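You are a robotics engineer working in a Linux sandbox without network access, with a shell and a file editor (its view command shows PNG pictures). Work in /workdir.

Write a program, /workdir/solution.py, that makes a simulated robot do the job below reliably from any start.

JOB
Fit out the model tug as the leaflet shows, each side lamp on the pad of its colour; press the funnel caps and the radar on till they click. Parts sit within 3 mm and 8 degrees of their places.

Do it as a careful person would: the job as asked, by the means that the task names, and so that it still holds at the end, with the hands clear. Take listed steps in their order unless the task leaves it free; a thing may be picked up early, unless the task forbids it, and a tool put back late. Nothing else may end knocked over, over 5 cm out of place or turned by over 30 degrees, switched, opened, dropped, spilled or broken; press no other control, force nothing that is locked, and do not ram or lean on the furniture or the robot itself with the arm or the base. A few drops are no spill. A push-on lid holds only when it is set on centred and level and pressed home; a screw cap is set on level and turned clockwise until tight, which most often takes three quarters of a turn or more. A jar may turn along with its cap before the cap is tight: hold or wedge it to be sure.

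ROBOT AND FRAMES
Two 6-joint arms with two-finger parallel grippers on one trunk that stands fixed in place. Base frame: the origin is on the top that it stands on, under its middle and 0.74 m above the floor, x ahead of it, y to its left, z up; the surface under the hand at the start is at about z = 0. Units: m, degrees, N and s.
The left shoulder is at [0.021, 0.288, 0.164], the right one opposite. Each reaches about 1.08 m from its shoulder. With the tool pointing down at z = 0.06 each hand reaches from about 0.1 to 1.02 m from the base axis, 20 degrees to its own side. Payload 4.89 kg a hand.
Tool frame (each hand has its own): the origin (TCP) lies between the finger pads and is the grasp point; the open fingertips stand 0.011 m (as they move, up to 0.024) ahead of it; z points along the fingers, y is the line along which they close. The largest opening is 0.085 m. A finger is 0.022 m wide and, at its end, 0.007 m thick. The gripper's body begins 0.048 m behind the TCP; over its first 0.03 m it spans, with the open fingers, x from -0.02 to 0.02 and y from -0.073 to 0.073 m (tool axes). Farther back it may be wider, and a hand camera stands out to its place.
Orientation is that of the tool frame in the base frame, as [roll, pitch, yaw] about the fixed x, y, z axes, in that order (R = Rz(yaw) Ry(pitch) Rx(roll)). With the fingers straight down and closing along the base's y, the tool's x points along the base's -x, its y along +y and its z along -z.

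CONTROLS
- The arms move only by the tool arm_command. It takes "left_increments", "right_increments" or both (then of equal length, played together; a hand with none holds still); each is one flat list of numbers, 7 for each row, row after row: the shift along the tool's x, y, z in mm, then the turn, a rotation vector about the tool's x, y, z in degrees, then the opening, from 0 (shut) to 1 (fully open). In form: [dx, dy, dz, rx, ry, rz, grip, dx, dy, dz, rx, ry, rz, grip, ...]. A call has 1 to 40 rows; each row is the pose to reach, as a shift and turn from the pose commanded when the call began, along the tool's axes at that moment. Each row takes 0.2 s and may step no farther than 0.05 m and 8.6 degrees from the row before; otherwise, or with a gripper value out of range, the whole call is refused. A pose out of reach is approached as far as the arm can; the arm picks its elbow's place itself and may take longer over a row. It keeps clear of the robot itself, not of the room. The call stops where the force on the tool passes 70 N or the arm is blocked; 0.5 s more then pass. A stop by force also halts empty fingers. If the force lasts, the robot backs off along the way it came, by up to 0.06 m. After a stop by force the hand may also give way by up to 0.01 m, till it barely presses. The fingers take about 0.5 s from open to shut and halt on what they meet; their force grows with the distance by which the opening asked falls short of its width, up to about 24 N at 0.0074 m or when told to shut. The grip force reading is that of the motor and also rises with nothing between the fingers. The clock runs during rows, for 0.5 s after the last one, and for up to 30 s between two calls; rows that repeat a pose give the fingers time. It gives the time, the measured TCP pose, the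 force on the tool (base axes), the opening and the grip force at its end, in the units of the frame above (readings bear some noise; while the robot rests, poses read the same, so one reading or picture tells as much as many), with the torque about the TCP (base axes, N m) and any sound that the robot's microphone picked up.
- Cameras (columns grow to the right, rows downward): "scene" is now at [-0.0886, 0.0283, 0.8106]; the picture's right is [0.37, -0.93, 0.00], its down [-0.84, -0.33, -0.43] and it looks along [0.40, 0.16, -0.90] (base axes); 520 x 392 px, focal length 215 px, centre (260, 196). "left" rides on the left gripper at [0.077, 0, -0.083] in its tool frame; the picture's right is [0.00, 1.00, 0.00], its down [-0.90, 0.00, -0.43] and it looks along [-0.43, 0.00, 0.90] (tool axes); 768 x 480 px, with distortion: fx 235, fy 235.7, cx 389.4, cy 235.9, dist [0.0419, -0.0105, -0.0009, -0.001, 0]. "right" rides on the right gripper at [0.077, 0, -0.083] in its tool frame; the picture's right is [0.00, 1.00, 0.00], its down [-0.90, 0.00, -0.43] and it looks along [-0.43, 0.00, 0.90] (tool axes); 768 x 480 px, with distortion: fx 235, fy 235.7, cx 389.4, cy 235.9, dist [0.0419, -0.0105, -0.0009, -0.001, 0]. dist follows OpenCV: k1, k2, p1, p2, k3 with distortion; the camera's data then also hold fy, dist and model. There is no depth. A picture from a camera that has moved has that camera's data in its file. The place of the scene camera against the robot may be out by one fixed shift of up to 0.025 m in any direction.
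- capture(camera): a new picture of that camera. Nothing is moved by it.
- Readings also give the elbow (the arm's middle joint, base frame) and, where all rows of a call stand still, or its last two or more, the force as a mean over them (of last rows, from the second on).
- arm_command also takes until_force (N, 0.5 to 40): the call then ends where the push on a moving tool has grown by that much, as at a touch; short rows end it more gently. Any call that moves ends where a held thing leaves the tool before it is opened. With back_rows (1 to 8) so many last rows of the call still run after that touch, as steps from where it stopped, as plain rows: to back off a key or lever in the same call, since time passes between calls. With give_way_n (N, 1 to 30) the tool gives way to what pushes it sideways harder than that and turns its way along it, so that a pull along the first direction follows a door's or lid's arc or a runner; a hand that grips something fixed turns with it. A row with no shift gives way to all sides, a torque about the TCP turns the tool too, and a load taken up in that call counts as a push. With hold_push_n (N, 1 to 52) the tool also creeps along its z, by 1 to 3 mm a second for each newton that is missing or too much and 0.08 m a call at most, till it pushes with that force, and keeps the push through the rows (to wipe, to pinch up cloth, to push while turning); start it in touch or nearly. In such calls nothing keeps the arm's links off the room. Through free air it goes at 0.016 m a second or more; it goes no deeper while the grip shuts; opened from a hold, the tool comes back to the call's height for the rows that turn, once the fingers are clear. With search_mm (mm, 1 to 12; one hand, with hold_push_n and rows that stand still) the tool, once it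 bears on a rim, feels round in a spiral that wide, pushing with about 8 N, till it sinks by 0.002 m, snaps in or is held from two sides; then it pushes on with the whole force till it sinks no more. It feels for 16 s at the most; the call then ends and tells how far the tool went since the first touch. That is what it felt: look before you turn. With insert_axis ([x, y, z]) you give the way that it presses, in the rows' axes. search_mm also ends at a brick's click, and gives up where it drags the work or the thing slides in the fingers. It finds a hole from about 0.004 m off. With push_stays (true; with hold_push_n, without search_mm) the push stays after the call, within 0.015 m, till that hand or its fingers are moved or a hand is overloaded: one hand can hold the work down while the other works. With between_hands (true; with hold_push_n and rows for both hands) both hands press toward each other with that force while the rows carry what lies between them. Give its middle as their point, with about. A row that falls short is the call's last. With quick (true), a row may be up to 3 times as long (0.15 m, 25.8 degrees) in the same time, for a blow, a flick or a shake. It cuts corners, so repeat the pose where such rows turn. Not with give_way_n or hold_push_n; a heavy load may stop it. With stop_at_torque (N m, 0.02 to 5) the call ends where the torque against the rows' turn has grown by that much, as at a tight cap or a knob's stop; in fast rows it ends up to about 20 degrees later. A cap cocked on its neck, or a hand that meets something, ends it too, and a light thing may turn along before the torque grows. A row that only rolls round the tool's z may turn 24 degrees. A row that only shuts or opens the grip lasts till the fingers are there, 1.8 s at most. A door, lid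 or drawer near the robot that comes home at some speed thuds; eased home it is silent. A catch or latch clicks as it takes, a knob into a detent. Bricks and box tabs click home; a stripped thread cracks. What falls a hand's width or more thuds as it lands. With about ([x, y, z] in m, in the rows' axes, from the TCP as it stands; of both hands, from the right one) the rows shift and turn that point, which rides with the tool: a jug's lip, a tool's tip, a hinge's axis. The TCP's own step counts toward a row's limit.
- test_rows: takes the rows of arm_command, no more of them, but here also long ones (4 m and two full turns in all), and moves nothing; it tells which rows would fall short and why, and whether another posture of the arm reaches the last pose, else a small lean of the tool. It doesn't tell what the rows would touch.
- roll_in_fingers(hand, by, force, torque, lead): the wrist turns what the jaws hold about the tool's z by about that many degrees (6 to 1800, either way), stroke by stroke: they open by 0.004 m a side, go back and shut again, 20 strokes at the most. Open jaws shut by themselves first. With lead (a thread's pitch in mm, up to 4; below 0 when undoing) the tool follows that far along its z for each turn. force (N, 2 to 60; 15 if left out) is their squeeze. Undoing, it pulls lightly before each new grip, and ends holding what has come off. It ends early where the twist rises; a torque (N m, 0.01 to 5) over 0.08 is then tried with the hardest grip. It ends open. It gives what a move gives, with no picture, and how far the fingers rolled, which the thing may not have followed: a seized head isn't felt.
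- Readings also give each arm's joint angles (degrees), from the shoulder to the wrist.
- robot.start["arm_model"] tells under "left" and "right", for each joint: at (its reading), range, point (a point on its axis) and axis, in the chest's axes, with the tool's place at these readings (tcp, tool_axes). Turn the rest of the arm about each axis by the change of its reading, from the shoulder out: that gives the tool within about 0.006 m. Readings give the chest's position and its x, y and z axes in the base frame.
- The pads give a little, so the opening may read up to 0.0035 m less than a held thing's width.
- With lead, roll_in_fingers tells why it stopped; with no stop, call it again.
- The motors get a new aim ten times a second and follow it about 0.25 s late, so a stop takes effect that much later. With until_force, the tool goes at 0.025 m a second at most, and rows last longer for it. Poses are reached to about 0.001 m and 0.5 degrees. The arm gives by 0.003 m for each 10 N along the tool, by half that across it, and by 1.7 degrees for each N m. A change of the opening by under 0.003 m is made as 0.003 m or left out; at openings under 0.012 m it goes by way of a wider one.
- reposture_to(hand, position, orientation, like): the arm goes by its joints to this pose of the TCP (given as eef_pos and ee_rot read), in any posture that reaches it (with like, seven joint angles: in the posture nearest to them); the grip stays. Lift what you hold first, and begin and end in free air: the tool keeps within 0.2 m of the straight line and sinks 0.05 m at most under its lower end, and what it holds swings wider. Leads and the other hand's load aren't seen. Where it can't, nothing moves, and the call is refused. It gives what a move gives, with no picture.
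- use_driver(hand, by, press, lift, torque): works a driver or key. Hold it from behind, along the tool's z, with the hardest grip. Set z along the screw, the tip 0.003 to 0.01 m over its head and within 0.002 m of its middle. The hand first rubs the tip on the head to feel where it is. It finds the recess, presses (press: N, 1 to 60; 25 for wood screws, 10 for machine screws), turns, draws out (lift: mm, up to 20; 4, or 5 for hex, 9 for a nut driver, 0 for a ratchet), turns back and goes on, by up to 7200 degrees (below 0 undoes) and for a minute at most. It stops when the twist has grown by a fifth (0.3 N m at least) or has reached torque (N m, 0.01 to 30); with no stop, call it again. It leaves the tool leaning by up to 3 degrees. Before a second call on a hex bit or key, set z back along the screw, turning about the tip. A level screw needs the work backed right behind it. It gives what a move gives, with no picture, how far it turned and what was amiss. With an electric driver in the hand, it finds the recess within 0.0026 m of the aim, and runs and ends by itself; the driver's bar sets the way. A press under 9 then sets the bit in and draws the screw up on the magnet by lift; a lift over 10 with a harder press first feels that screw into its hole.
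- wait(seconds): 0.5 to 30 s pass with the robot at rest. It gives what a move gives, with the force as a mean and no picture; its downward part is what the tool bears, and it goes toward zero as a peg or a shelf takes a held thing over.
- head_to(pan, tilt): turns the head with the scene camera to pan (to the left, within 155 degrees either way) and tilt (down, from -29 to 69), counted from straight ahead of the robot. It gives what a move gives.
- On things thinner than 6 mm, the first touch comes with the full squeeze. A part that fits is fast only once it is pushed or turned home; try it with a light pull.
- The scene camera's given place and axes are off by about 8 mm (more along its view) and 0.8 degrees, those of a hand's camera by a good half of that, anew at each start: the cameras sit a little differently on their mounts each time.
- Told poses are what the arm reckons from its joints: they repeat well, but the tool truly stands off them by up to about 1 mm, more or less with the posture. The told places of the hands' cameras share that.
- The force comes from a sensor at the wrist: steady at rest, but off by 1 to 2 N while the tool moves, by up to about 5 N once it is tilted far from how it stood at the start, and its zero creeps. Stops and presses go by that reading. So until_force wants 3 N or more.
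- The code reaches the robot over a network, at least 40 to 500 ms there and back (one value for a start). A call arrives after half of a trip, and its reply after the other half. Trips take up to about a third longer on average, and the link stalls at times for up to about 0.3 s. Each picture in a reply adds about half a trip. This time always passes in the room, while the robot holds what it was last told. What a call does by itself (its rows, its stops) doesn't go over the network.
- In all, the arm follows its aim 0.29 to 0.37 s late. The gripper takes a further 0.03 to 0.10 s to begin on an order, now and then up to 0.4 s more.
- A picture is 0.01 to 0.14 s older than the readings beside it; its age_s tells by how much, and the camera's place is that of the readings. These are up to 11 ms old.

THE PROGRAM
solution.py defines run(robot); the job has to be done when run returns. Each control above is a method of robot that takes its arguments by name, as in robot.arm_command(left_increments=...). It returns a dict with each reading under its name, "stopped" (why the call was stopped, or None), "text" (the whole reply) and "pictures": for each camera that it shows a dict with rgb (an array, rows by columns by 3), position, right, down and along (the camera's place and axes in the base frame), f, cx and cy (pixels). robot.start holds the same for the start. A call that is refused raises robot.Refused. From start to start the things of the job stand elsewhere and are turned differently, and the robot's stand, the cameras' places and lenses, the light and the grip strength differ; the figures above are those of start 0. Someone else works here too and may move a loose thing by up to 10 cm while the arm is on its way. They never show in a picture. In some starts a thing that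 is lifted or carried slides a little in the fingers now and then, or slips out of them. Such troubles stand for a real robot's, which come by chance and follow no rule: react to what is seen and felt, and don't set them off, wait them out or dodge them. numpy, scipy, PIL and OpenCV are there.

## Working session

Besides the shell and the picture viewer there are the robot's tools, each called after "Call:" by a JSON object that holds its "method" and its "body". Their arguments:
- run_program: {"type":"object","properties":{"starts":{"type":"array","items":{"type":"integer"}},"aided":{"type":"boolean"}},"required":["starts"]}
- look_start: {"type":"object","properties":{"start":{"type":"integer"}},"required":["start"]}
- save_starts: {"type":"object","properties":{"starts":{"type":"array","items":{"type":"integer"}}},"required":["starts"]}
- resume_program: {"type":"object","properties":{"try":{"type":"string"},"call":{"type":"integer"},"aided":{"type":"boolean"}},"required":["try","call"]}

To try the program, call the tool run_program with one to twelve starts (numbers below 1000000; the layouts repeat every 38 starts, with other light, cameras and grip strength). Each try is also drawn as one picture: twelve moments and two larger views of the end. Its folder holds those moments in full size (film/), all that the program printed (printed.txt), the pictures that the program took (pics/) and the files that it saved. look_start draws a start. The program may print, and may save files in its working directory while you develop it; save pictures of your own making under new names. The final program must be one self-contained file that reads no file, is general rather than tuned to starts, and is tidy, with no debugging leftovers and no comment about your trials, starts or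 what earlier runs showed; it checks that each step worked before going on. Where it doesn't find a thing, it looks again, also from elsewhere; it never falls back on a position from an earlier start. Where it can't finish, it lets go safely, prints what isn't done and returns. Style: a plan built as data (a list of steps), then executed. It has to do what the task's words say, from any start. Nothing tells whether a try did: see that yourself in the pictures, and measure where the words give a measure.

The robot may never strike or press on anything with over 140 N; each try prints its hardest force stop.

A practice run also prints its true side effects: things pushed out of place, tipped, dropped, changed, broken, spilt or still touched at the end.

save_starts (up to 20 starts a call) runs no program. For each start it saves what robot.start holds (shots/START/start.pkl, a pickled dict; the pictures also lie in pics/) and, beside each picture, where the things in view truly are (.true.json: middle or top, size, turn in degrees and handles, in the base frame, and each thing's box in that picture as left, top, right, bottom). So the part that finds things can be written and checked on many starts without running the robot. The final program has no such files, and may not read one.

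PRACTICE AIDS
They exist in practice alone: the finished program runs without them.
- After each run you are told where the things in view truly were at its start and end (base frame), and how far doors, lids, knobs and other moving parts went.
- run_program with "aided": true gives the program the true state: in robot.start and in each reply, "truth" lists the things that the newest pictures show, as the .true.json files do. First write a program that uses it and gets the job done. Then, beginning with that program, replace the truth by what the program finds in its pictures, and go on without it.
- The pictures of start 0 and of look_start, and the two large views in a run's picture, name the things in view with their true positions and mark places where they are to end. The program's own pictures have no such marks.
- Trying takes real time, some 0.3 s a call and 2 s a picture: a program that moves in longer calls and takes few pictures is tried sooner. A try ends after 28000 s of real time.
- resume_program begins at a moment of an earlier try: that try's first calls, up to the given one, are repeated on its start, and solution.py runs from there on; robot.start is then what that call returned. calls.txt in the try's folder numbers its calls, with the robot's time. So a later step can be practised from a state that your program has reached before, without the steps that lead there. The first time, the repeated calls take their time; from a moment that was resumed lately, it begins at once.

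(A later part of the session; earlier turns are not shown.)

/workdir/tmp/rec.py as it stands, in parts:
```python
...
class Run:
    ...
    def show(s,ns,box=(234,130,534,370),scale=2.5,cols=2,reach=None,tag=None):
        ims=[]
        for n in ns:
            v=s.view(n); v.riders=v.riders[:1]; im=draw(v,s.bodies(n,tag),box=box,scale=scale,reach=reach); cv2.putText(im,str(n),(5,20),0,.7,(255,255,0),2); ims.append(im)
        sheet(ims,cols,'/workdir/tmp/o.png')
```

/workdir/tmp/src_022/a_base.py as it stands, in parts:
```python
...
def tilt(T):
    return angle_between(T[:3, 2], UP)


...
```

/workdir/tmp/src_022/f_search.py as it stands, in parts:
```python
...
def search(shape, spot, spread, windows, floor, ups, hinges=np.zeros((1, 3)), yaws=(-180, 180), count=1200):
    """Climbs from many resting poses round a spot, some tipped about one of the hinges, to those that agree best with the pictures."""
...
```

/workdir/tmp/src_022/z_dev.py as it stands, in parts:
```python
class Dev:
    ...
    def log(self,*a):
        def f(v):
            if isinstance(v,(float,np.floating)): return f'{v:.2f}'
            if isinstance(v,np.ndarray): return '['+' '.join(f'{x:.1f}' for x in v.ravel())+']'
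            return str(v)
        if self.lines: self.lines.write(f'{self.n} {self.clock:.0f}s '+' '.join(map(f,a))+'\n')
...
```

```bash
cd /workdir; cat tmp/rec.py; cat src/g_world.py
```

```text
exec(open('/workdir/tmp/lib.py').read())
from PIL import Image
BALANCE=int(os.environ.get('BAL',1))
class Run:
    def __init__(s,name):
        s.dir=sorted(glob.glob(f'/workdir/runs/{name}*' if name[-1]!='/' else f'/workdir/runs/{name[:-1]}'))[0]; s.calls,s.kept,s.states=pickle.load(open(s.dir+'/record.pkl','rb'))
        s.cams={}
        for h in SIDES:
            p=dict(s.calls[0][2]['pictures'][h]); p['rgb']=np.zeros((480,768,3)); s.cams[h]=Camera(p,np.eye(4))
        n0=s.states[0]['n'] if 0 in s.states else 0; s.gains={}
        if BALANCE and n0:
            for h in SIDES:
                V=[s.view(n) for n in range(1,n0+1) if s.calls[n][0]=='capture' and s.calls[n][1]['camera']==h]
                for v in V: v.camera=s.cams[h]
                s.cams[h].balance(V[:1]); s.gains[h]=s.cams[h].gain.copy()
                for v in V[1:]: v.image=np.int16(v.image*s.cams[h].gain)
                s.cams[h].balance(V)
    def rgb(s,n):
        files=sorted((f for f in glob.glob(s.dir+'/pics/*.png') if '/000_' not in f),key=lambda f:int(os.path.basename(f).split('_')[0]))
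        return np.array(Image.open(files[sum(c[0]=='capture' for c in s.calls[:n])]).convert('RGB'))
    def reading(s,n,h):
        while h+'_eef_pos' not in s.calls[n][2]: n-=1
        return s.calls[n][2]
    def state(s,n): return s.states[max([k for k in s.states if s.states[k]['n']<=n] or [min(s.states)])]
    def view(s,n):
        import copy
        h=s.calls[n][1]['camera']; cam=copy.copy(s.cams[h]); cam.pose=s.state(n)['cams'][h]; r=s.reading(n,h)
        T=pose(r[h+'_eef_pos'],Rotation.from_euler('xyz',r[h+'_ee_rot'],degrees=True).as_matrix())
        v=View(cam.straighten(s.rgb(n)),cam,T,[Body('hand',hand_shape(round(r[h+'_grip_width'],3)),np.eye(4),True)]); v.n=n; v.side=h; v.width=r[h+'_grip_width']
        for k in s.kept:
            if k[0]==n and k[1]=='held': v.riders+=[Body(a,SHAPES[a],T,r) for a,T,r in k[4]]
        return v
    def bodies(s,n,tag=None): return [Body(a,SHAPES[a],T,r) for k in s.kept if k[0]==n and tag in(None,k[1]) for a,T,r in k[4]]
    def world(s,n):
        st=s.state(n); W=World()
        for k in('mat','leaflet','hull'): setattr(W,k,Body(k,SHAPES[k],st[k]))
        W.loose=[Body(a,SHAPES[a],T,sure=u) for a,T,u in st['loose']]; W.fitted=[Body(a,SHAPES[a],T) for a,T in st['fitted']]
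        return W
    def show(s,ns,box=(234,130,534,370),scale=2.5,cols=2,reach=None,tag=None):
        ims=[]
        for n in ns:
            v=s.view(n); v.riders=v.riders[:1]; im=draw(v,s.bodies(n,tag),box=box,scale=scale,reach=reach); cv2.putText(im,str(n),(5,20),0,.7,(255,255,0),2); ims.append(im)
        sheet(ims,cols,'/workdir/tmp/o.png')


# ---------------------------------------------------------------- what is where

KIT = {"deckhouse": 1, "roof": 1, "wheelhouse": 1, "work boat": 1, "funnel": 2, "capstan": 1, "radar": 1, "winch": 1,
       "mast": 1, "funnel cap": 2, "red lamp": 1, "green lamp": 1, "searchlight": 1, "bollard": 4}
ROUND = {"funnel", "capstan", "mast", "funnel cap", "red lamp", "green lamp", "bollard"}
TWO_WAY = {"work boat", "winch", "radar"}
SWIVELS = {"searchlight": 360, "radar": 180}  # parts that can turn on their peg, and after what turn they look the same
ABOARD = 0.06  # a thing whose middle is higher than this lies on the tug


def middle_frame(body):
    return pose(body.centre, rot("z", heading(body.pose[:3, 0])))


class World:
    def __init__(self):
        self.mat = self.leaflet = self.hull = None
        self.mount, self.loose, self.fitted = Body("head mount", SHAPES["head mount"], np.eye(4)), [], []

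    @property
    def bodies(self):
        return [body for body in (self.mount, self.leaflet, self.hull, *self.fitted, *self.loose) if body]

    def parts(self, name):
        """The loose parts of this kind."""
        return [part for part in self.loose if part.name == name]

    def at_turn_of(self, part):
        """The world as it will be when the last part of this kind is due, with no other part left loose."""
        future, last = copy.copy(self), max(k for k, step in enumerate(PLAN) if step.part == part.name)
        future.loose, future.fitted = [part], [Body(step.part, SHAPES[step.part], self.hull.pose @ step.place) for step in PLAN[:last]]
        return future

    def off_mat(self, points):
        """How far the points lie outside the mat's edge; below 0 inside."""
        offset = np.abs((points[..., :2] - self.mat.pose[:2, 3]) @ self.mat.pose[:2, :2]) - self.mat.shape.corners.max(axis=0)[:2]
        return np.maximum(offset[..., 0], offset[..., 1])

    def floor(self, points, margin=0):
        return MAT_HEIGHT * (self.off_mat(points) < margin) if self.mat else 0 * points[..., 0]

    def ground(self, aboard):
        """The floor's height as a function; aboard, that of the tug's upper faces, pegs aside, where they are higher."""
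        if not aboard:
            return self.floor
        points = np.vstack([apply(body.pose, body.shape.skin[body.shape.skin[:, 6] != PAINT_INDEX["peg"], :3]) for body in (self.hull, *self.fitted)])
        corner, heights = self.hull.centre[:2] - 0.2, np.zeros((200, 200))

        def cells(points):
            return tuple(np.moveaxis(np.clip((points[..., :2] - corner) / 0.002, 0, 199).astype(int), -1, 0))

        np.maximum.at(heights, cells(points), points[:, 2])
        heights = ndimage.grey_closing(heights, 5)
        return lambda points: np.maximum(self.floor(points), heights[cells(points)])

    def best_views(self, centre, views, count, ignore=None):
        """Of the views that see this place, near ones from differing directions."""
        others, offers, chosen = [body for body in self.bodies if body is not ignore], [], []
        for view in views:
            point = apply(inverse(view.pose), centre + np.array([[0, 0, 0.006], [0, 0, 0.015]]))
            if point[0, 2] > 0.04 and view.camera.frames(view.camera.project(point), 8).all() and not view.hidden(point, others).any():
                offers.append((view, unit(view.pose[:3, 3] - centre), np.linalg.norm(point[0])))
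        while offers and len(chosen) < count:
            offers.sort(key=lambda offer: offer[2] * (1 + sum(np.exp(-angle_between(offer[1], taken[1]) / 20) for taken in chosen)))
            chosen.append(offers.pop(0))
        return [view for view, _, reach in chosen if reach < 2.2 * chosen[0][2]]

    def hinges(self, spot, radius):
        """The axes about which a thing at this spot may be tipped: any on the tug, one at the mat's edge, else none."""
        if spot[2] > ABOARD:
            return np.array([rot("z", yaw)[0] for yaw in range(0, 360, 15)])
        steps = 0.008 * np.eye(3)
        outward = unit(self.off_mat(spot + steps) - self.off_mat(spot - steps))
        return np.cross(UP, outward)[None] * (abs(self.off_mat(spot)) < radius + 0.006)

    def edge_share(self, body, views, shape):
        """The share of a shape's edges that the views show at the body's pose."""
        drawn, others = replace(body, shape=shape), [other for other in self.bodies if other is not body]
        return fit([Unknown([], body.pose, (1,) * 6)], [(view, drawn) for view in views], others, (1.5,))

    def detail(self, body, views):
        """How well the body's edges and its pegs show; they tell poses apart that fill the same space."""
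        return 2 * self.edge_share(body, views, body.shape) + self.edge_share(body, views, body.shape.pegs)

    def recognise(self, name, spot, views, tries=3):
        """The part of this kind that best explains the pictures of a spot, or None. The search is repeated while few edges match."""
        shape, views, best = SHAPES[name], self.best_views(spot, views, 4), []
        windows = [(view, view.window(spot, 1.4 * shape.radius + 0.006, self.bodies)) for view in views]
        hinges, ground = self.hinges(spot, shape.radius), self.ground(spot[2] > ABOARD)

        def refined(T):
            body, tipping = Body(name, shape, T), 8 if hinges.any() else 2
            unknown = Unknown([body], middle_frame(body), (2, 2, 1.5, tipping, tipping, 8))
            body.edges = fit([unknown], [(view, body) for view in views], self.bodies, (3, 2, 1.5))
            body.mark = body.edges + agreement(shape, body.pose[None, :3, :3], body.pose[None, :3, 3], windows)[0] - 0.25 * (tilt(T) > 135)
            return body

        for _ in range(tries if views else 0):
            found, poses = search(shape, spot, 0.25 * shape.radius, windows, ground, shape.rests, hinges), []
            if found[0][0] < 0.2:
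                break
            for score, T in found:
                if score > found[0][0] - 0.2 and all(self.differs(name, T, other) for other in poses):
                    poses.append(T)
            options = sorted(map(refined, poses), key=lambda body: -body.mark - 2 * body.edges)
            best += [body for upright in (True, False) for body in [body for body in options if (tilt(body.pose) < 45) == upright][:1]]
            for _ in range(2):
                options = best + [refined(T) for body in best for T in self.lookalikes(name, body.pose)]
                best = [max(options, key=lambda body: body.mark + self.detail(body, views))]
            if best[0].edges > 0.15 or best[0].mark < 0.4:
                break
        return best[0] if best else None

    @staticmethod
    def lookalikes(name, T):
        """The poses that fill nearly the same space."""
        shape, axis = SHAPES[name], "y" if name in TWO_WAY else "z"
        turns = [] if name in ROUND or name == "radar" else [turn(axis, angle) for angle in ((180,) if name == "deckhouse" else (90, 180, 270))]
        if 60 < tilt(T) < 120 and name not in TWO_WAY:
            flip = pose(rotation=T[:3, :3].T @ rot("z", 180) @ T[:3, :3])
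            turns += [flip] + [flip @ other for other in turns]
        return [T @ pose(shape.centre) @ other @ pose(-shape.centre) for other in turns]

    @staticmethod
    def differs(name, A, B):
        centre, spin = SHAPES[name].centre, angle_between(A[:3, 0], B[:3, 0])
        spin = 0 if name in ROUND else min(spin, 180 - spin) if name in TWO_WAY else spin
        return spin > 20 or angle_between(A[:3, 2], B[:3, 2]) > 15 or np.linalg.norm(apply(A, centre) - apply(B, centre)) > 0.005

    def taken(self, spot):
        """Whether a known body or the robot stands at this spot."""
        near = [body for body in self.bodies if np.linalg.norm(body.centre - spot) < body.shape.radius + 0.01]
        return (np.hypot(spot[0] - BASE_XY[0], abs(spot[1]) - BASE_XY[1]) < 0.088 or
                any(solid.depth(apply(inverse(body.pose), spot[None]))[0] > -0.004 for body in near for solid in body.shape.solids))

    def missing(self):
        names = [body.name for body in self.loose + self.fitted]
        return [name for name, count in KIT.items() for _ in range(count - names.count(name))]

    def find_parts(self, views, names=KIT, lowest=0.45, aboard=True):
        """Adds the missing parts that the views show; sure matches go first, so each spot gets the kind that suits it."""
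        votes, offers = Votes(views, self.ground(aboard), [body for body in self.bodies if body not in self.loose]), []
        spots = {name: votes.spots(SHAPES[name]) for name in names if name in self.missing()}
        for least, tries in ((1.05, 1), (0.85, 4), (0.7, 8), (lowest, 8)):
            for name in (name for name in spots if name in self.missing()):
                free, count = [spot for spot in spots[name] if not self.taken(spot)], tries * self.missing().count(name)
                offers += filter(None, (self.recognise(name, spot, views) for spot in free[:count]))
                spots[name] = free[count:]
            for body in sorted(offers, key=lambda body: -body.mark - 2 * min(body.edges, 0.15)):
                if body.mark > max(least, lowest, 0.6 * (body.centre[2] > ABOARD)) and body.name in self.missing() and not self.taken(body.centre):
                    body.sure = body.mark > 0.7 and body.name in ROUND and self.level_height(body) is not None
                    self.loose.append(body)

    def find_large(self, shape, spot, spread, views, yaws, slack):
        """The share of the edges of the mat, the leaflet or the tug that the views show, and its pose."""
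        windows = [(view, view.window(np.array(spot), 1, [])) for view in views]
        body = Body("large", shape, search(shape, np.array(spot), spread, windows, self.floor, UP[None], yaws=yaws)[0][1])
        unknown, sightings = Unknown([body], middle_frame(body), slack), [(view, body) for view in views]
        length, breadth = ("xs", "ys") if np.ptp(shape.corners, axis=0).argmax() == 0 else ("ys", "xs")
        flips = [np.eye(4), turn("z", 180)] if np.ptp(yaws) > 180 else [np.eye(4)]
        fit_from([T @ flip for T in grid(**{length: range(-40, 41, 20)}) for flip in flips], unknown, sightings, [], (12, 7, 4))
        fit_from(grid(**{breadth: range(-24, 25, 8)}), unknown, sightings, [], (6, 4, 3))
        return fit_from(grid(**{length: range(-15, 16, 5)}), unknown, sightings, [], (6, 4, 3)), body.pose

    def find_room(self, views):
        """Finds the mat, the leaflet behind it and the hull. Returns whether all three show well."""
        def found(name, spot, spread, yaws, slack):
            share, T = self.find_large(SHAPES[name], spot, spread, views, yaws, slack)
            return Body(name, SHAPES[name], T, mark=0.8 * share, sure=True)

        self.mat = None
        self.mat = found("mat", (0.32, 0, 0), 0.06, (-15, 15), (10, 10, 0.02, 0.002, 0.002, 3))
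        self.leaflet = found("leaflet", apply(self.mat.pose, (0.27, 0, 0)), 0.03, (-15, 15), (10, 10, 0.1, 0.02, 0.3, 3))
        self.hull = found("hull", self.mat.centre - (0.05, 0, 0), 0.08, (-180, 180), (10, 10, 2, 2, 2, 5))
        dev.log('room', self.mat.mark, self.leaflet.mark, self.hull.mark)  #dev
        return min(body.mark for body in (self.mat, self.leaflet, self.hull)) > 0.056

    def find_hull(self, views):
        """Finds the hull anew, with what is on it, near where it was. Returns whether it shows well there."""
        before, yaw = self.hull.pose, heading(self.hull.pose[:3, 0])
        tug = Shape([solid.moved(inverse(before) @ body.pose) for body in (self.hull, *self.fitted) for solid in body.shape.solids], 2.5)
        share, found = self.find_large(tug, self.hull.centre, 0.04, views, (yaw - 45, yaw + 45), (10, 10, 1, 1, 1, 5))
        dev.log("FIND HULL", share, dev.change(self.hull.pose, found))  #dev
        self.move_hull(found)
        if self.track_hull(views, self.hull.centre):
            return True
        self.move_hull(before)
        return False

    def level_height(self, body):
        """The height of the floor if the body can only stand level on it, else None."""
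        if tilt(body.pose) > 12 or body.pose[2, 3] > MAT_HEIGHT + 0.004:
            return None
        if self.off_mat(apply(body.pose, body.shape.corners[body.shape.corners[:, 2] < MM])).max() < 0.001:
            return MAT_HEIGHT
        return 0.0 if self.off_mat(apply(body.pose, body.shape.cloud)).min() > 0.001 and body.pose[2, 3] < 0.004 else None

    def unknown(self, body, slack):
        """The moves open to a body; one that stands level is first set level on its floor."""
        unknown, height = Unknown([body], middle_frame(body), slack), self.level_height(body)
        if height is not None:
            unknown = Unknown([body], body.pose, (*slack[:2], 0.02, 0.02, 0.02, slack[5]))
            unknown.start = pose((*body.pose[:2, 3], height), turn_onto(body.pose[:3, 2], UP) @ body.pose[:3, :3])
            unknown.move_to(unknown.start)
        return unknown

    def calibrate(self, views, pads):
        """Fits the cameras' mounts and the things' poses to each other; pads are sightings of each hand's own pads."""
        cameras = [Unknown([view.camera], view.camera.pose, (3, 3, 3, 0.6, 0.6, 0.6)) for view, _ in pads]
        things = [self.unknown(body, (2, 2, 2, 3, 3, 3)) for body in (self.hull, *self.loose)]
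        things.append(Unknown([self.mat], self.mat.pose, (3, 3, 0.02, 0.002, 0.002, 1)))
        sightings = [(view, body) for body in self.loose for view in self.best_views(body.centre, views, 6, body)]
        sightings += [(view, body) for body in (self.mat, self.hull) for view in views]
        fit(cameras + things, sightings + pads, self.bodies, (2, 1.5) if self.loose else (6, 4, 2.5, 1.5),
            lambda body, points: 8 if body.rides else 0.3 if body is self.mat else 1)

    def mark(self, body, views):
        """Up to 2: how well the body's edges and colours agree with the views."""
        edges, others = self.edge_share(body, views, body.shape), [other for other in self.bodies if other is not body]
        windows = [(view, view.window(body.centre, 1.3 * body.shape.radius, others)) for view in views]
        return edges + agreement(body.shape, body.pose[None, :3, :3], body.pose[None, :3, 3], windows)[0]

    def confirm(self, part, view):
        """Refits a loose part to a new view. Returns whether it is still about where it was."""
        before, views = part.pose, [view] + part.views * (self.level_height(part) is None)
        fit_from(grid((0, -2, 2), (0, -2, 2)), self.unknown(part, (2, 2, 1, 3, 3, 5)), [(v, part) for v in views], self.bodies, (4, 2.5, 1.5))
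        mark = self.mark(part, [view])
        dev.log("confirm", mark, part.mark, dev.change(before, part.pose))  #dev
        dev.keep("confirm", view, [part], before)  #dev
        return mark > 0.35 * part.mark

    def settle_held(self, held, view):
        """Refits a part on which the fingers have just closed; it still rests where it lay."""
        unknown = Unknown([held], pose(held.centre), (0.7, 0.3, 0.3, 1, 1.5, 1))
        share = fit([unknown], [(view, held)], [], (3, 2, 1.5))
        dev.log("settled", share, unknown.moved[:3] * 1000, np.degrees(unknown.moved[3:]))  #dev
        dev.keep("held", view, [held])  #dev

    def track_held(self, held, view):
        """Follows a part in the fingers. One that has stayed or slid straight down is still sure; one that was shoved aside is not."""
        before, down = held.pose, turn_onto(UP, unit(-view.tool[2, :3] * (1, 0, 1)))
        sole = View(view.image, view.camera, view.tool, [body for body in view.riders if body is not held])

        def moved_by(shifts, slack):
            moved = replace(held, pose=before)
            offsets = [T @ turn("y", pitch) for T in shifts for pitch in (0, -8, 8)]
            return fit_from(offsets, Unknown([moved], pose(moved.centre, down), slack), [(sole, moved)], [], (3, 2, 1.5)), moved.pose

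        share = fit([Unknown([held], pose(held.centre), (0.15, 0.15, 0.15, 0.4, 0.6, 0.4))], [(view, held)], [], (2, 1.5))
        slid = moved_by(grid(zs=range(2, 13, 2)), (0.4, 0.3, 1.5, 1, 3, 1))
        dev.log("SLID" if slid[0] > 1.4 * share + 0.02 else "held", share, slid[0], dev.change(pose(apply(before, held.shape.centre), before[:3, :3]), pose(apply(slid[1], held.shape.centre), slid[1][:3, :3])))  #dev
        if slid[0] > 1.4 * share + 0.02:
            share, held.pose = slid
        if share < 0.17:
            shoved = moved_by(grid(xs=(-6, -4, -2, 2, 4, 6)), (1.5, 0.3, 0.4, 1, 3, 1))
            if shoved[0] > 1.5 * share + 0.05:
                held.pose = shoved[1]
                held.sure &= np.linalg.norm(held.centre - apply(before, held.shape.centre)) < 0.0012
                dev.log("SHOVED", shoved[0], dev.change(before, shoved[1]))  #dev
        dev.keep("held", view, [held], before)  #dev

    def move_hull(self, T):
        Unknown([self.hull, *self.fitted], self.hull.pose, (1,) * 6).move_to(T)

    def track_hull(self, views, focus):
        """Refits the hull with what is on it; edges near the focus count most. Returns whether it is still about where it was.

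        Its fender and the seams of its planks can pass for the deck's edge, so the fit sets out from several places."""
        hull, bodies = self.hull, [self.hull, *self.fitted]
        sightings, before = [(view, body) for view in views for body in bodies], hull.pose
        pivot = pose(apply(inverse(before), focus))

        def nearness(body, points):
            return 0.2 + 1 / (1 + np.sum((apply(body.pose, points) - focus) ** 2, axis=1) / 0.04 ** 2)

        def refit(offset):
            self.move_hull(before @ offset)
            fit([Unknown(bodies, hull.pose @ pivot, (2, 2, 0.05, 0.02, 0.02, 1))], sightings, self.bodies, (3.5, 2))
            share = fit([Unknown(bodies, hull.pose @ pivot, (2, 2, 1, 0.5, 0.5, 1.5))], sightings, self.bodies, (2.5, 1.5), nearness)
            return share * np.exp(-distance(before @ pivot, hull.pose @ pivot) / 0.025), share, hull.pose

        options = []
        for offsets in (grid(ys=(0, -1.6, 1.6)), grid((-4, 0, 4), (-5.5, -3.3, 0, 3.3, 5.5))):
            options += map(refit, offsets)
            _, share, found = max(options, key=lambda option: option[0])
            if share > 0.7 * hull.mark:
                break
        stayed = share > 0.45 * hull.mark
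        self.move_hull(found if stayed else before)
        hull.mark += 0.2 * (share - hull.mark) * stayed
        dev.log("hull" if len(options) < 4 else "HULL wide", share, dev.change(before, found))  #dev
        dev.keep("hull", views[0], bodies)  #dev
        return stayed

    @staticmethod
    def at(part, seat):
        """Whether the part's pose is that of the seat, as near as the job asks."""
        spin = angle_between(part.pose[:3, 0], seat[:3, 0])
        spin = 0 if part.name in ROUND else min(spin, 180 - spin) if part.name in TWO_WAY else spin
        return distance(seat, part.pose) < 0.0025 and max(spin, angle_between(part.pose[:3, 2], seat[:3, 2])) < 5

    @staticmethod
    def bears(part, other):
        """Whether the other part stands on this one."""
        foot = apply(inverse(part.pose), other.pose[:3, 3] - 0.002 * UP)
        return any(solid.depth(foot[None])[0] > 0 for solid in part.shape.solids)

    def sits(self, part, views):
        """Whether the views show a fitted part at its place, and the right way round."""
        seat, options = part.pose, []
        spun = [seat @ turn("z", spin) for spin in range(15, SWIVELS.get(part.name, 0), 15)]
        for T in (seat, *(spun or self.lookalikes(part.name, seat))):
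            part.pose = T
            fit([Unknown([part], pose(part.centre, T[:3, :3]), (1, 1, 1, 1.5, 1.5, 6))], [(view, part) for view in views], self.bodies)
            options.append((self.mark(part, views) + self.detail(part, views) + 0.15 * (T is seat), part.pose))
        part.pose = max(options, key=lambda option: option[0])[1]
        shows = self.edge_share(part, views, part.shape) > 0.11 or part.name in ROUND and self.mark(part, views) > 0.45
        dev.log("sits", part.name, self.mark(part, views), self.edge_share(part, views, part.shape), dev.change(seat, part.pose), np.array([100 * o[0] for o in options[:4] if len(options) > 1]))  #dev
        dev.keep("sits", views[0], [part], seat)  #dev
        good, part.pose = shows and self.at(part, seat), seat
        part.views = views if part.name == "roof" else []
        return good

    def place_of(self, step):
        """A step's place in the hull's frame; a lamp goes on the side where the roof shows the pad of its colour."""
        place = step.place
        if step.pad is None:
            return place
        roof = next(body for body in self.fitted if body.name == "roof")
        ring = np.array([(np.cos(a), np.sin(a), 0) for a in np.radians(ANY)]) * 0.0055 + 0.0004 * UP

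        def likeness(place):
            total = 0
            for view in roof.views:
                points = apply(view.seen(self.hull) @ place, ring)
                u, v = np.rint(view.camera.project(points[~view.hidden(points, [roof])])).astype(int).T
                red, green, _ = np.log(view.image[v, u] / 16 + 20).T
                total += np.mean(green - red if step.pad == "green" else red - green) if len(u) else 0
            return total

        dev.log("pads", step.pad, likeness(place), likeness(mirrored(place, -1)))  #dev
        return max(place, mirrored(place, -1), key=likeness)
```

```bash
cd /workdir; cat src/d_parts.py; sed -n 300,337p runs/026_start279/log.txt | cut -c1-200
```

```text
# ---------------------------------------------------------------- the kit: origins at the foot, x toward the bow, z up

PEG_HEIGHT, MAT_HEIGHT, DECK_HEIGHT = 0.009, 0.008, 0.066


def pegs(z, height, places=((0, 0),)):
    return [Solid("peg", lathe([(3, 0), (3, height - 1.6), (1.8, height)], at=(x, y, z), facets=16)) for x, y in places]


def hull_shape():
    deck = np.array(both_sides([(-167.5, 21.5), (-160.7, 34.5), (-143.3, 44.7), (-115, 48), (-50, 51.5), (40, 51.5),
                                (82.5, 47.5), (115, 40.2), (143.8, 26.2), (160.6, 12.5), (167.5, 3)]))
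    places = both_sides([(-148, 22), (-112, 16), (-66, 10), (108, 27)]) + [(-18, 0), (62, 0), (140, 0)]
    return Shape([Solid("deck", prism(deck, 65.7, 66)), *pegs(66, 9, places),
                  Solid("slate", prism(deck * (1.024, 1.058), 58, 65.7) + prism(deck * (0.85, 0.6), 12, 13), plain=True),
                  Solid("black", box((-135, 135), (-45, 45), (0, 12)), plain=True)], 2.5)


def wheelhouse_shape():
    panes = [((-18.6, 23), (-6.4, 23)), ((-2.6, 23), (9.6, 23)), ((15.8, 21.2), (23.2, 13.8)), ((25, 9.8), (25, -9.8))]
    panes += [((a, -b), (c, -d)) for (a, b), (c, d) in panes[:3]]
    return Shape([Solid("cream", prism(both_sides([(-24, 23), (14, 23), (25, 12)]), 0, 29.8)), *pegs(29.8, 8, [(-12, 0), (12, 0)]),
                  *(Solid("black", prism([*pane, *np.array(pane) * 1.008], 15, 25.5)) for pane in panes)])


def boat_shape():
    hull = np.array(both_sides([(12, 15.5), (8.3, 26.3), (0, 33), (-8.3, 26.3), (-12, 15.5)]))
    return Shape([Solid("orange", prism(hull, 0, 15.7)), Solid("white", prism(hull - 1.7 * unit(hull * (1, 0.2)), 15.7, 17.8))])


def lamp_shape(colour):
    return Shape([Solid(colour, cylinder(12.8, 0, 16)), Solid("brass", lathe([(6.4, 16), (6.4, 17), (3, 20)]))], 1.2)


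def pads_shape(opening):
    """The finger pads as their own camera sees them."""
    y, tip = opening / 2 / MM, fingertip_z(opening) / MM + 0.1
    face = [(side * x, tip - z) for side in (-1, 1) for x, z in ((10.8, 37.2), (10.8, 4.1), (9.6, 1.2), (6.7, 0))]
    layers = [Solid(paint, [(x, side * (y + t), z) for x, z in face for t in span])
              for side in (-1, 1) for paint, span in (("black", (0, 1.6)), ("slate", (1.6, 6.8)))]
    return Shape(layers + [Solid("black", box((-11, 9), (side * (y + 0.5), side * (y + 8)), (tip - 42, tip - 20)), plain=True)
                           for side in (-1, 1)], 0.7)


SHAPES = {
    "mat": Shape([Solid("mat", box((-140, 140), (-390, 390), (0, 8)))], 6),
    "leaflet": Shape([Solid("white", [(x, y, z) for x, z in ((0, 4), (152, 268), (152.3, 267.8)) for y in (-210, 210)]),
                      Solid("slate", [(x, y, z) for x, z in ((-1, 0), (154, 266), (193, 0)) for y in (-208, 208)], plain=True)], 6),
    "head mount": Shape([Solid("slate", cylinder(108, 0, 35)), Solid("slate", cylinder(88, 35, 86)),
                         Solid("slate", box((-40, 75), (-29, 29), (86, 111)))], 3),
    "hull": hull_shape(),
    "deckhouse": Shape([Solid("white", prism(both_sides([(-59, 23), (-53, 29), (53, 29), (59, 23)]), 0, 27.8)),
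                        *pegs(27.8, 9, [(-38, 15), (-38, -15), (16, 0), (42, 0)])], 2),
    "roof": Shape([Solid("orange", prism(both_sides([(-30, 29), (14, 29), (32, 13)]), 0, 11.8)),
                   Solid("red", cylinder(14.6, 11.8, 12, at=(0, 21, 0))), Solid("green", cylinder(14.6, 11.8, 12, at=(0, -21, 0))),
                   *pegs(11.8, 9, [(-19, 0), (21, 0), (0, 21), (0, -21)])]),
    "wheelhouse": wheelhouse_shape(),
    "work boat": boat_shape(),
    "winch": Shape([Solid("slate", prism(both_sides([(-14, 19), (-12, 21), (12, 21), (14, 19)]), 0, 12.2)),
                    *(Solid("slate", box((-9.5, 9.5), (side * 15.2, side * 18.6), (12.2, 31.3))) for side in (-1, 1)),
                    Solid("rope", cylinder(15, -15.2, 15.2, at=(0, 0, 22.6), axis="y"))]),
    "funnel": Shape([Solid("yellow", cylinder(22, 0, 39.7)), Solid("red", cylinder(22.2, 25.8, 32.5)), *pegs(39.7, 8)]),
    "capstan": Shape([Solid("red", cylinder(17.6, 0, 17)), Solid("red", lathe([(7.8, 17), (11.1, 22.7), (6, 24.3), (0, 25)]))]),
    "mast": Shape([Solid("white", cylinder(17.3, 0, 15.3)), Solid("white", lathe([(5.8, 15.3), (4.7, 52)])),
                   Solid("white", cylinder(18.2, 52, 55)), *pegs(55, 7.5)]),
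    "radar": Shape([Solid("slate", cylinder(16, 0, 13)), Solid("blue", box((-3.8, 3.8), (-18.8, 18.8), (13, 20)))], 1.2),
    "funnel cap": Shape([Solid("black", cylinder(22.8, 0, 11.8)), Solid("black", cylinder(10, 11.8, 15.9))], 1.2),
    "searchlight": Shape([Solid("brass", cylinder(13.8, 0, 13.3)),
                          Solid("brass", lathe([(4.9, -6.4), (6.9, -3.2), (6.9, 6.4)], at=(0, 0, 19.6), axis="x")),
                          Solid("white", cylinder(12.2, 6.4, 6.9, at=(0, 0, 19.6), axis="x"))], 1.2),
    "bollard": Shape([Solid("black", cylinder(12.6, 0, 16)), Solid("black", lathe([(6.3, 16), (8, 18.5), (5.1, 19.5), (0, 20)]))], 1.2),
    "red lamp": lamp_shape("red"),
    "green lamp": lamp_shape("green"),
}
502 991s move mast aside right at [ 510. -125.    8.] w18 tilt89 lean14>14 sure=True cost1.0
505 1001s confirm 1.17 1.22 [-0.0 0.0 0.0 0.0 -0.0 -0.2]
507 1006s at grasp [-1.2 0.5 -0.5 0.0 -0.2 -0.1] [-0.2 0.8 1.2]
508 1007s width 17.20 18.15 [-0.2 1.0 1.4]
509 1007s settled 0.26 [-0.1 0.7 0.1] [0.2 -0.6 -1.6]
512 1014s held 0.32 0.34 [-0.2 0.3 0.1 0.3 -0.6 0.0]
516 1023s move mast aside right at [376. -95.  16.] w18 tilt90 lean55>35 sure=False cost4.5
522 1034s inspect mast 1.13 0.32 [0.6 -0.1 -0.6 -1.3 -3.4 57.1] 88.97
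522 1034s move mast aside right at [374. -94.  16.] w18 tilt89 lean54>35 sure=True cost4.1
526 1044s confirm 1.03 1.13 [0.1 -0.0 -0.0 0.0 -0.1 -3.1]
528 1046s confirm 1.06 1.13 [0.1 -0.0 0.0 -0.0 -0.0 1.2]
530 1050s at grasp [0.6 0.4 0.1 0.2 -0.1 0.3] [-1.1 0.5 -0.1]
531 1052s width 17.50 18.20 [-1.3 1.4 0.9]
532 1052s settled 0.20 [0.5 -0.6 0.1] [0.9 0.2 -0.7]
535 1058s held 0.14 0.21 [-0.1 0.4 -1.8 4.1 -8.2 -0.1]
539 1069s move mast final right at [374. -94.  40.] w17 tilt0 lean12>12 sure=True cost0.7
541 1074s confirm 1.31 1.13 [2.0 1.3 -1.1 -0.2 -0.0 0.7]
543 1076s confirm 1.31 1.13 [-0.0 0.0 0.0 -0.0 -0.0 -0.3]
545 1081s at grasp [0.4 -0.2 -0.3 0.3 0.1 -0.0] [-1.0 0.5 0.8]
546 1083s width 16.80 17.30 [-0.9 0.3 0.8]
547 1083s settled 0.36 [0.2 -0.4 -0.1] [-0.8 -0.2 -0.3]
550 1088s held 0.29 0.29 [-0.0 -0.0 -0.0 -0.2 0.1 -0.0]
550 1088s hull 0.30 [-0.5 -0.1 -0.2 -0.0 0.1 0.1]
552 1092s held 0.33 0.32 [0.0 0.1 -0.1 0.1 0.0 0.1]
552 1092s hull 0.28 [0.4 0.3 -0.1 -0.1 -0.0 -0.1]
553 1094s lined up [-0.2 -0.2 11.6]
554 1098s lowered [-0.2 0.1 -0.2]
557 1102s hull 0.25 [-0.4 -0.4 0.4 -0.1 0.1 -0.0]
557 1102s sits mast 0.95 0.25 [0.6 0.1 0.1 0.1 -0.6 0.3] []
557 1102s STEP 18 radar cpu 192.39 MB 247
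557 1102s move radar aside left at [ 330. -187.   16.] w38 tilt90 lean43>47 sure=False cost2.7
563 1113s inspect radar 1.10 0.29 [0.2 -1.7 0.3 0.8 0.5 170.0] 89.33
563 1113s move radar aside left at [ 330. -185.   16.] w38 tilt89 lean42>47 sure=True cost2.6
569 1129s confirm 0.98 1.10 [-0.2 -0.0 -0.1 -0.0 -0.2 -0.4]
571 1133s at grasp [0.1 -0.6 0.6 0.1 -0.1 -0.1] [-1.4 1.6 2.6]
572 1135s width 38.70 37.60 [0.0 2.3 5.8]
573 1135s settled 0.24 [-0.5 -0.1 -0.0] [1.2 -0.8 -1.3]
577 1144s SLID 0.20 0.34 [1.0 0.1 -10.0 -0.6 3.6 0.4]
```

```bash
cd /workdir; export OMP_NUM_THREADS=1; cat > tmp/q1.py <<'E'
exec(open('/workdir/tmp/rec.py').read())
R=Run('026_start279/')
R.show([589,594,599,606,641,643],box=(284,170,484,350),scale=3.2,cols=3)
E
python3 tmp/q1.py
```

```text
(no output)
```

View /workdir/tmp/o.png

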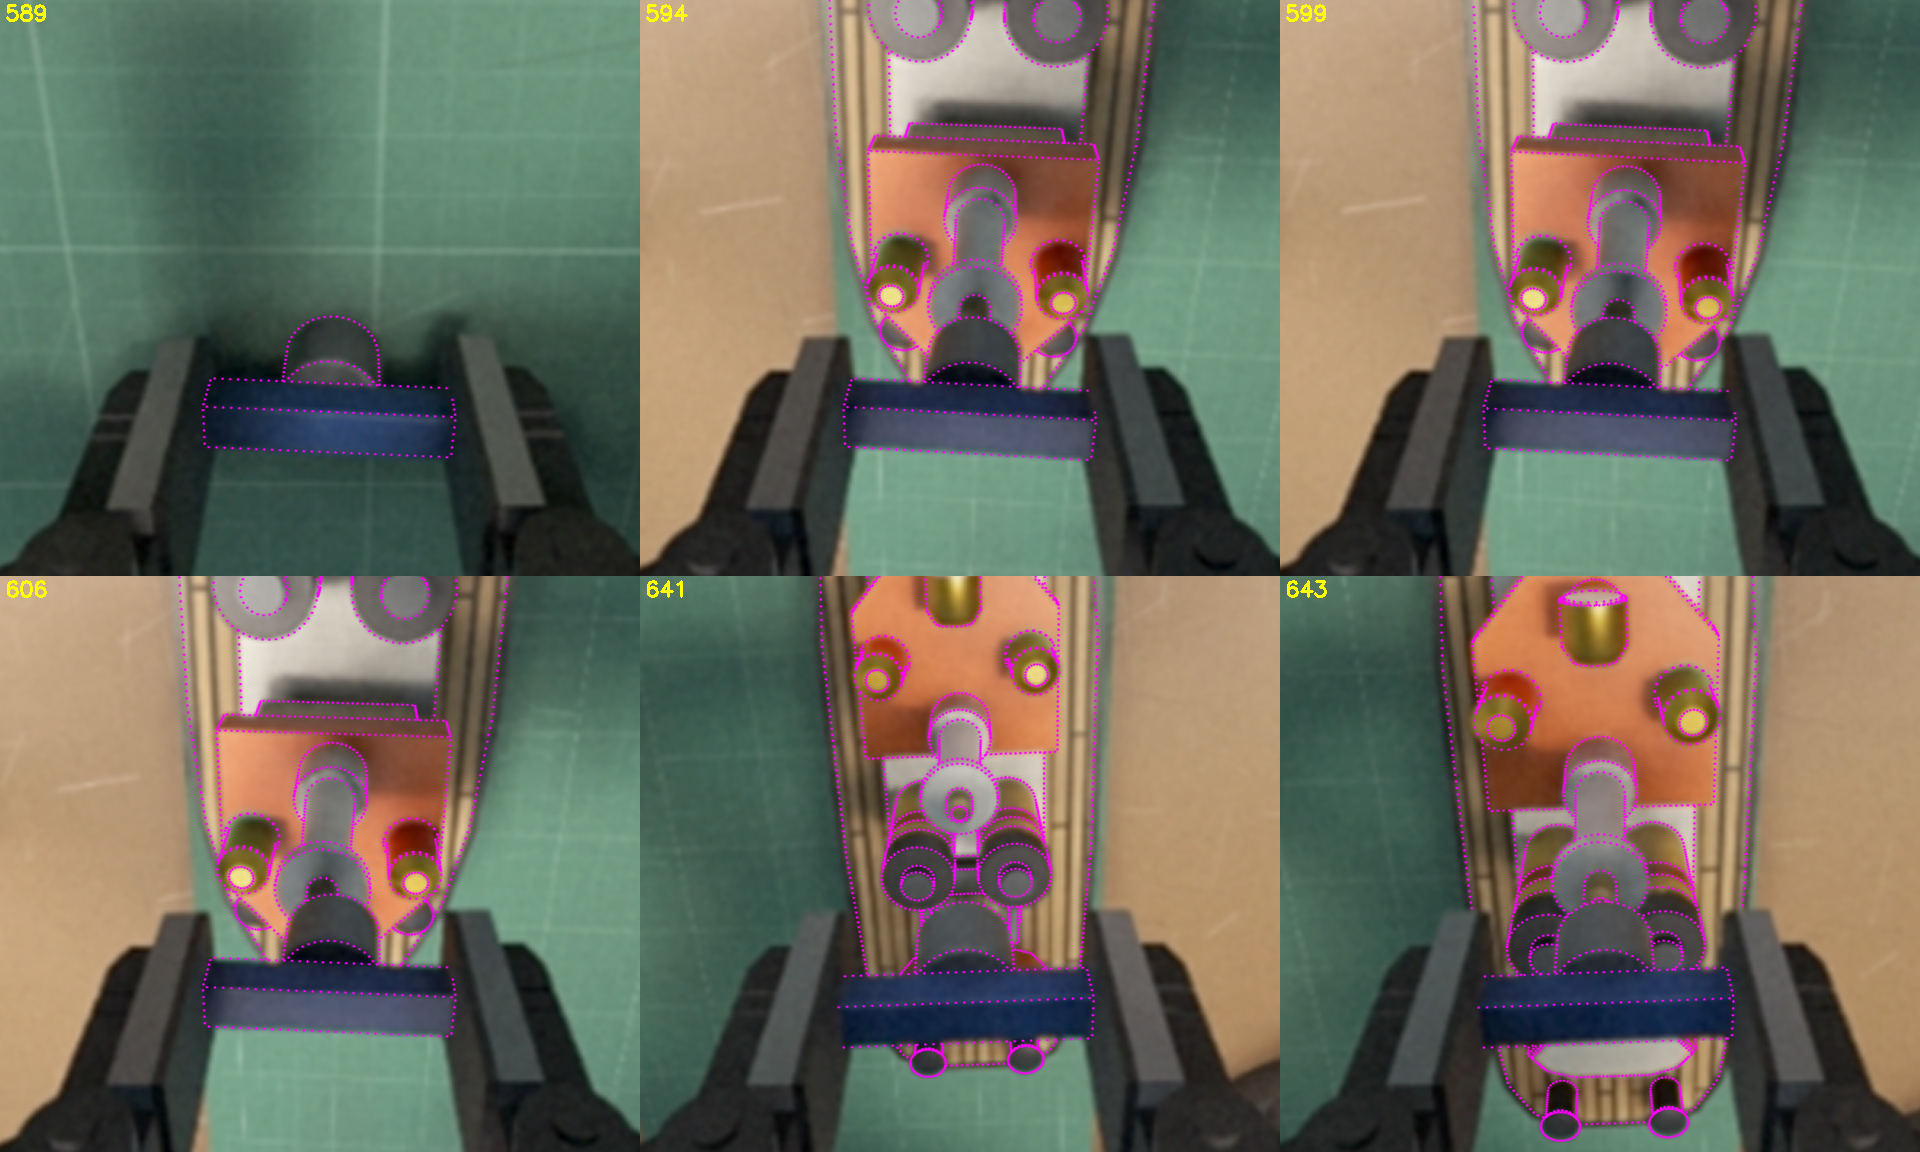

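```bash
cd /workdir; cat > tmp/q2.py <<'E'
import glob,re,numpy as np
rows=[]
for f in sorted(glob.glob('runs/02[0-36]_*/log.txt')):
    L=open(f).read().splitlines(); mv=None
    for i,l in enumerate(L):
        if ' move ' in l: mv=l
        if ' at grasp ' in l:
            v=[float(x) for x in re.search(r'\[(.*?)\]',l).group(1).split()]
            w=next((x for x in L[i+1:i+3] if ' width ' in x),None)
            if not w: continue
            a,b=[float(x) for x in w.split()[3:5]]
            rows.append((f.split('/')[1],mv,v,a,b,w))
print(len(rows))
V=np.array([r[2] for r in rows]); print(V.mean(0).round(2),V.std(0).round(2),np.percentile(V[:,2],[0,1,5,50,95,99,100]))
for r in rows:
    if not -4<r[3]-r[4]<3: print(r[0],r[1][:110],r[2][:3],r[3],r[4])
print()
lying=[r for r in rows if int(re.search(r'tilt(\d+)',r[1]).group(1))>45]
print(len(lying),sum(r[2][2]<-1 for r in lying),sum(r[2][2]<-1 and r[3]<2 for r in lying))
E
python3 tmp/q2.py; grep -h TROUBLE runs/02[0-36]_*/log.txt | sed 's/^[0-9]* [0-9]*s //' | sort | uniq -c | sort -rn
```

```text
1348
[ 0.05 -0.02  0.03  0.01  0.03 -0.01] [0.64 0.63 0.68 0.2  0.2  0.2 ] [-2.7   -1.653 -1.1    0.     1.2    1.853  2.6  ]
020_start133 772 1570s move red lamp aside right at [212. 162. 104.] w22 tilt95 lean14>10 sure=True cost0.4 [0.5, 1.1, -0.7] 0.0 22.03
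020_start133 873 1794s move red lamp aside right at [214. 158. 102.] w22 tilt91 lean0>1 sure=True cost0.1 [0.6, 1.4, -0.3] 0.0 22.06
020_start133 938 1944s move red lamp aside right at [211. 159. 103.] w22 tilt99 lean14>6 sure=True cost0.8 [-0.9, -0.9, -0.2] 0.0 22.01
020_start133 972 2052s move red lamp aside right at [217. 161. 102.] w22 tilt93 lean0>3 sure=True cost-0.0 [-1.6, -0.3, -0.5] 0.0 22.03
020_start135 45 86s move bollard final right at [ 450. -293.   18.] w16 tilt0 lean0>0 sure=True cost0.0 [0.3, -0.1, -0.3] 0.0 15.8
020_start149 45 86s move bollard final right at [ 438. -226.   18.] w16 tilt0 lean0>0 sure=True cost0.0 [0.1, -0.5, -0.1] 0.0 15.8
021_start218 138 289s move capstan aside left at [ 167. -364.   11.] w29 tilt85 lean20>16 sure=True cost1.2 [-0.0, 1.3, -0.7] 22.0 28.68
021_start220 80 163s move bollard final right at [ 353. -143.   18.] w16 tilt0 lean0>1 sure=True cost0.0 [-0.4, -0.3, 0.8] 0.0 15.8
021_start220 179 340s move winch aside right at [421. 426.  21.] w53 tilt91 lean20>21 sure=True cost0.7 [0.3, 0.5, -0.6] 28.7 52.96
021_start221 152 308s move work boat aside right at [225. 456.  13.] w30 tilt24 lean20>38 sure=True cost2.5 [-0.5, 0.8, 0.9] 24.1 29.62
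022_start245 201 392s move winch aside right at [279. 357.  24.] w41 tilt124 lean14>26 sure=True cost1.8 [0.0, 0.1, 0.4] 28.0 40.62
023_start266 179 354s move work boat final right at [440. 322.  18.] w24 tilt1 lean1>0 sure=True cost0.2 [0.5, -0.1, 0.5] 0.0 24.0
023_start277 45 78s move bollard final right at [ 455. -204.   10.] w16 tilt0 lean0>0 sure=True cost0.0 [-0.0, 0.5, -0.1] 0.0 15.8
026_start283 360 753s move searchlight aside left at [ 175. -387.    7.] w14 tilt89 lean24>23 sure=True cost1.8 [1.5, 0.5, -1.4] 0.0 13.74
026_start283 381 811s move searchlight aside left at [ 173. -399.    7.] w15 tilt91 lean24>25 sure=True cost3.0 [0.9, 0.5, -1.5] 0.0 14.78
026_start285 112 205s move capstan final right at [ 232. -290.   21.] w22 tilt0 lean12>10 sure=True cost0.2 [0.1, -0.7, 0.7] 0.0 22.0
026_start286 178 358s move capstan final right at [ 421. -260.   20.] w22 tilt0 lean0>0 sure=True cost0.0 [1.6, -1.2, 0.8] 0.0 22.0

232 12 2
     21 TROUBLE the part slipped out of the fingers
     15 TROUBLE there is no clear way
      7 TROUBLE the fingers met something on the way to the radar
      7 TROUBLE the arm fell short
      6 TROUBLE no winch is to be seen
      5 TROUBLE the bollard does not show where it was
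      4 TROUBLE the fingers did not close on the red lamp as they should
      4 TROUBLE the fingers did not close on the bollard as they should
      3 TROUBLE the fingers did not close on the capstan as they should
      2 TROUBLE the wheelhouse does not show where it was
      2 TROUBLE the green lamp has shifted in the fingers
      2 TROUBLE the fingers did not close on the work boat as they should
      2 TROUBLE the fingers did not close on the winch as they should
      2 TROUBLE the fingers did not close on the searchlight as they should
      1 TROUBLE there is no way to take the winch
      1 TROUBLE there is no way to take the red lamp
      1 TROUBLE the searchlight has shifted in the fingers
      1 TROUBLE the red lamp does not show where it was
      1 TROUBLE the radar does not go onto its peg
      1 TROUBLE the funnel cap has shifted in the fingers
      1 TROUBLE the fingers met something on the way to the green lamp
      1 TROUBLE the fingers met something on the way to the bollard
      1 TROUBLE the deckhouse does not go onto its peg
      1 TROUBLE the capstan does not show where it was
```

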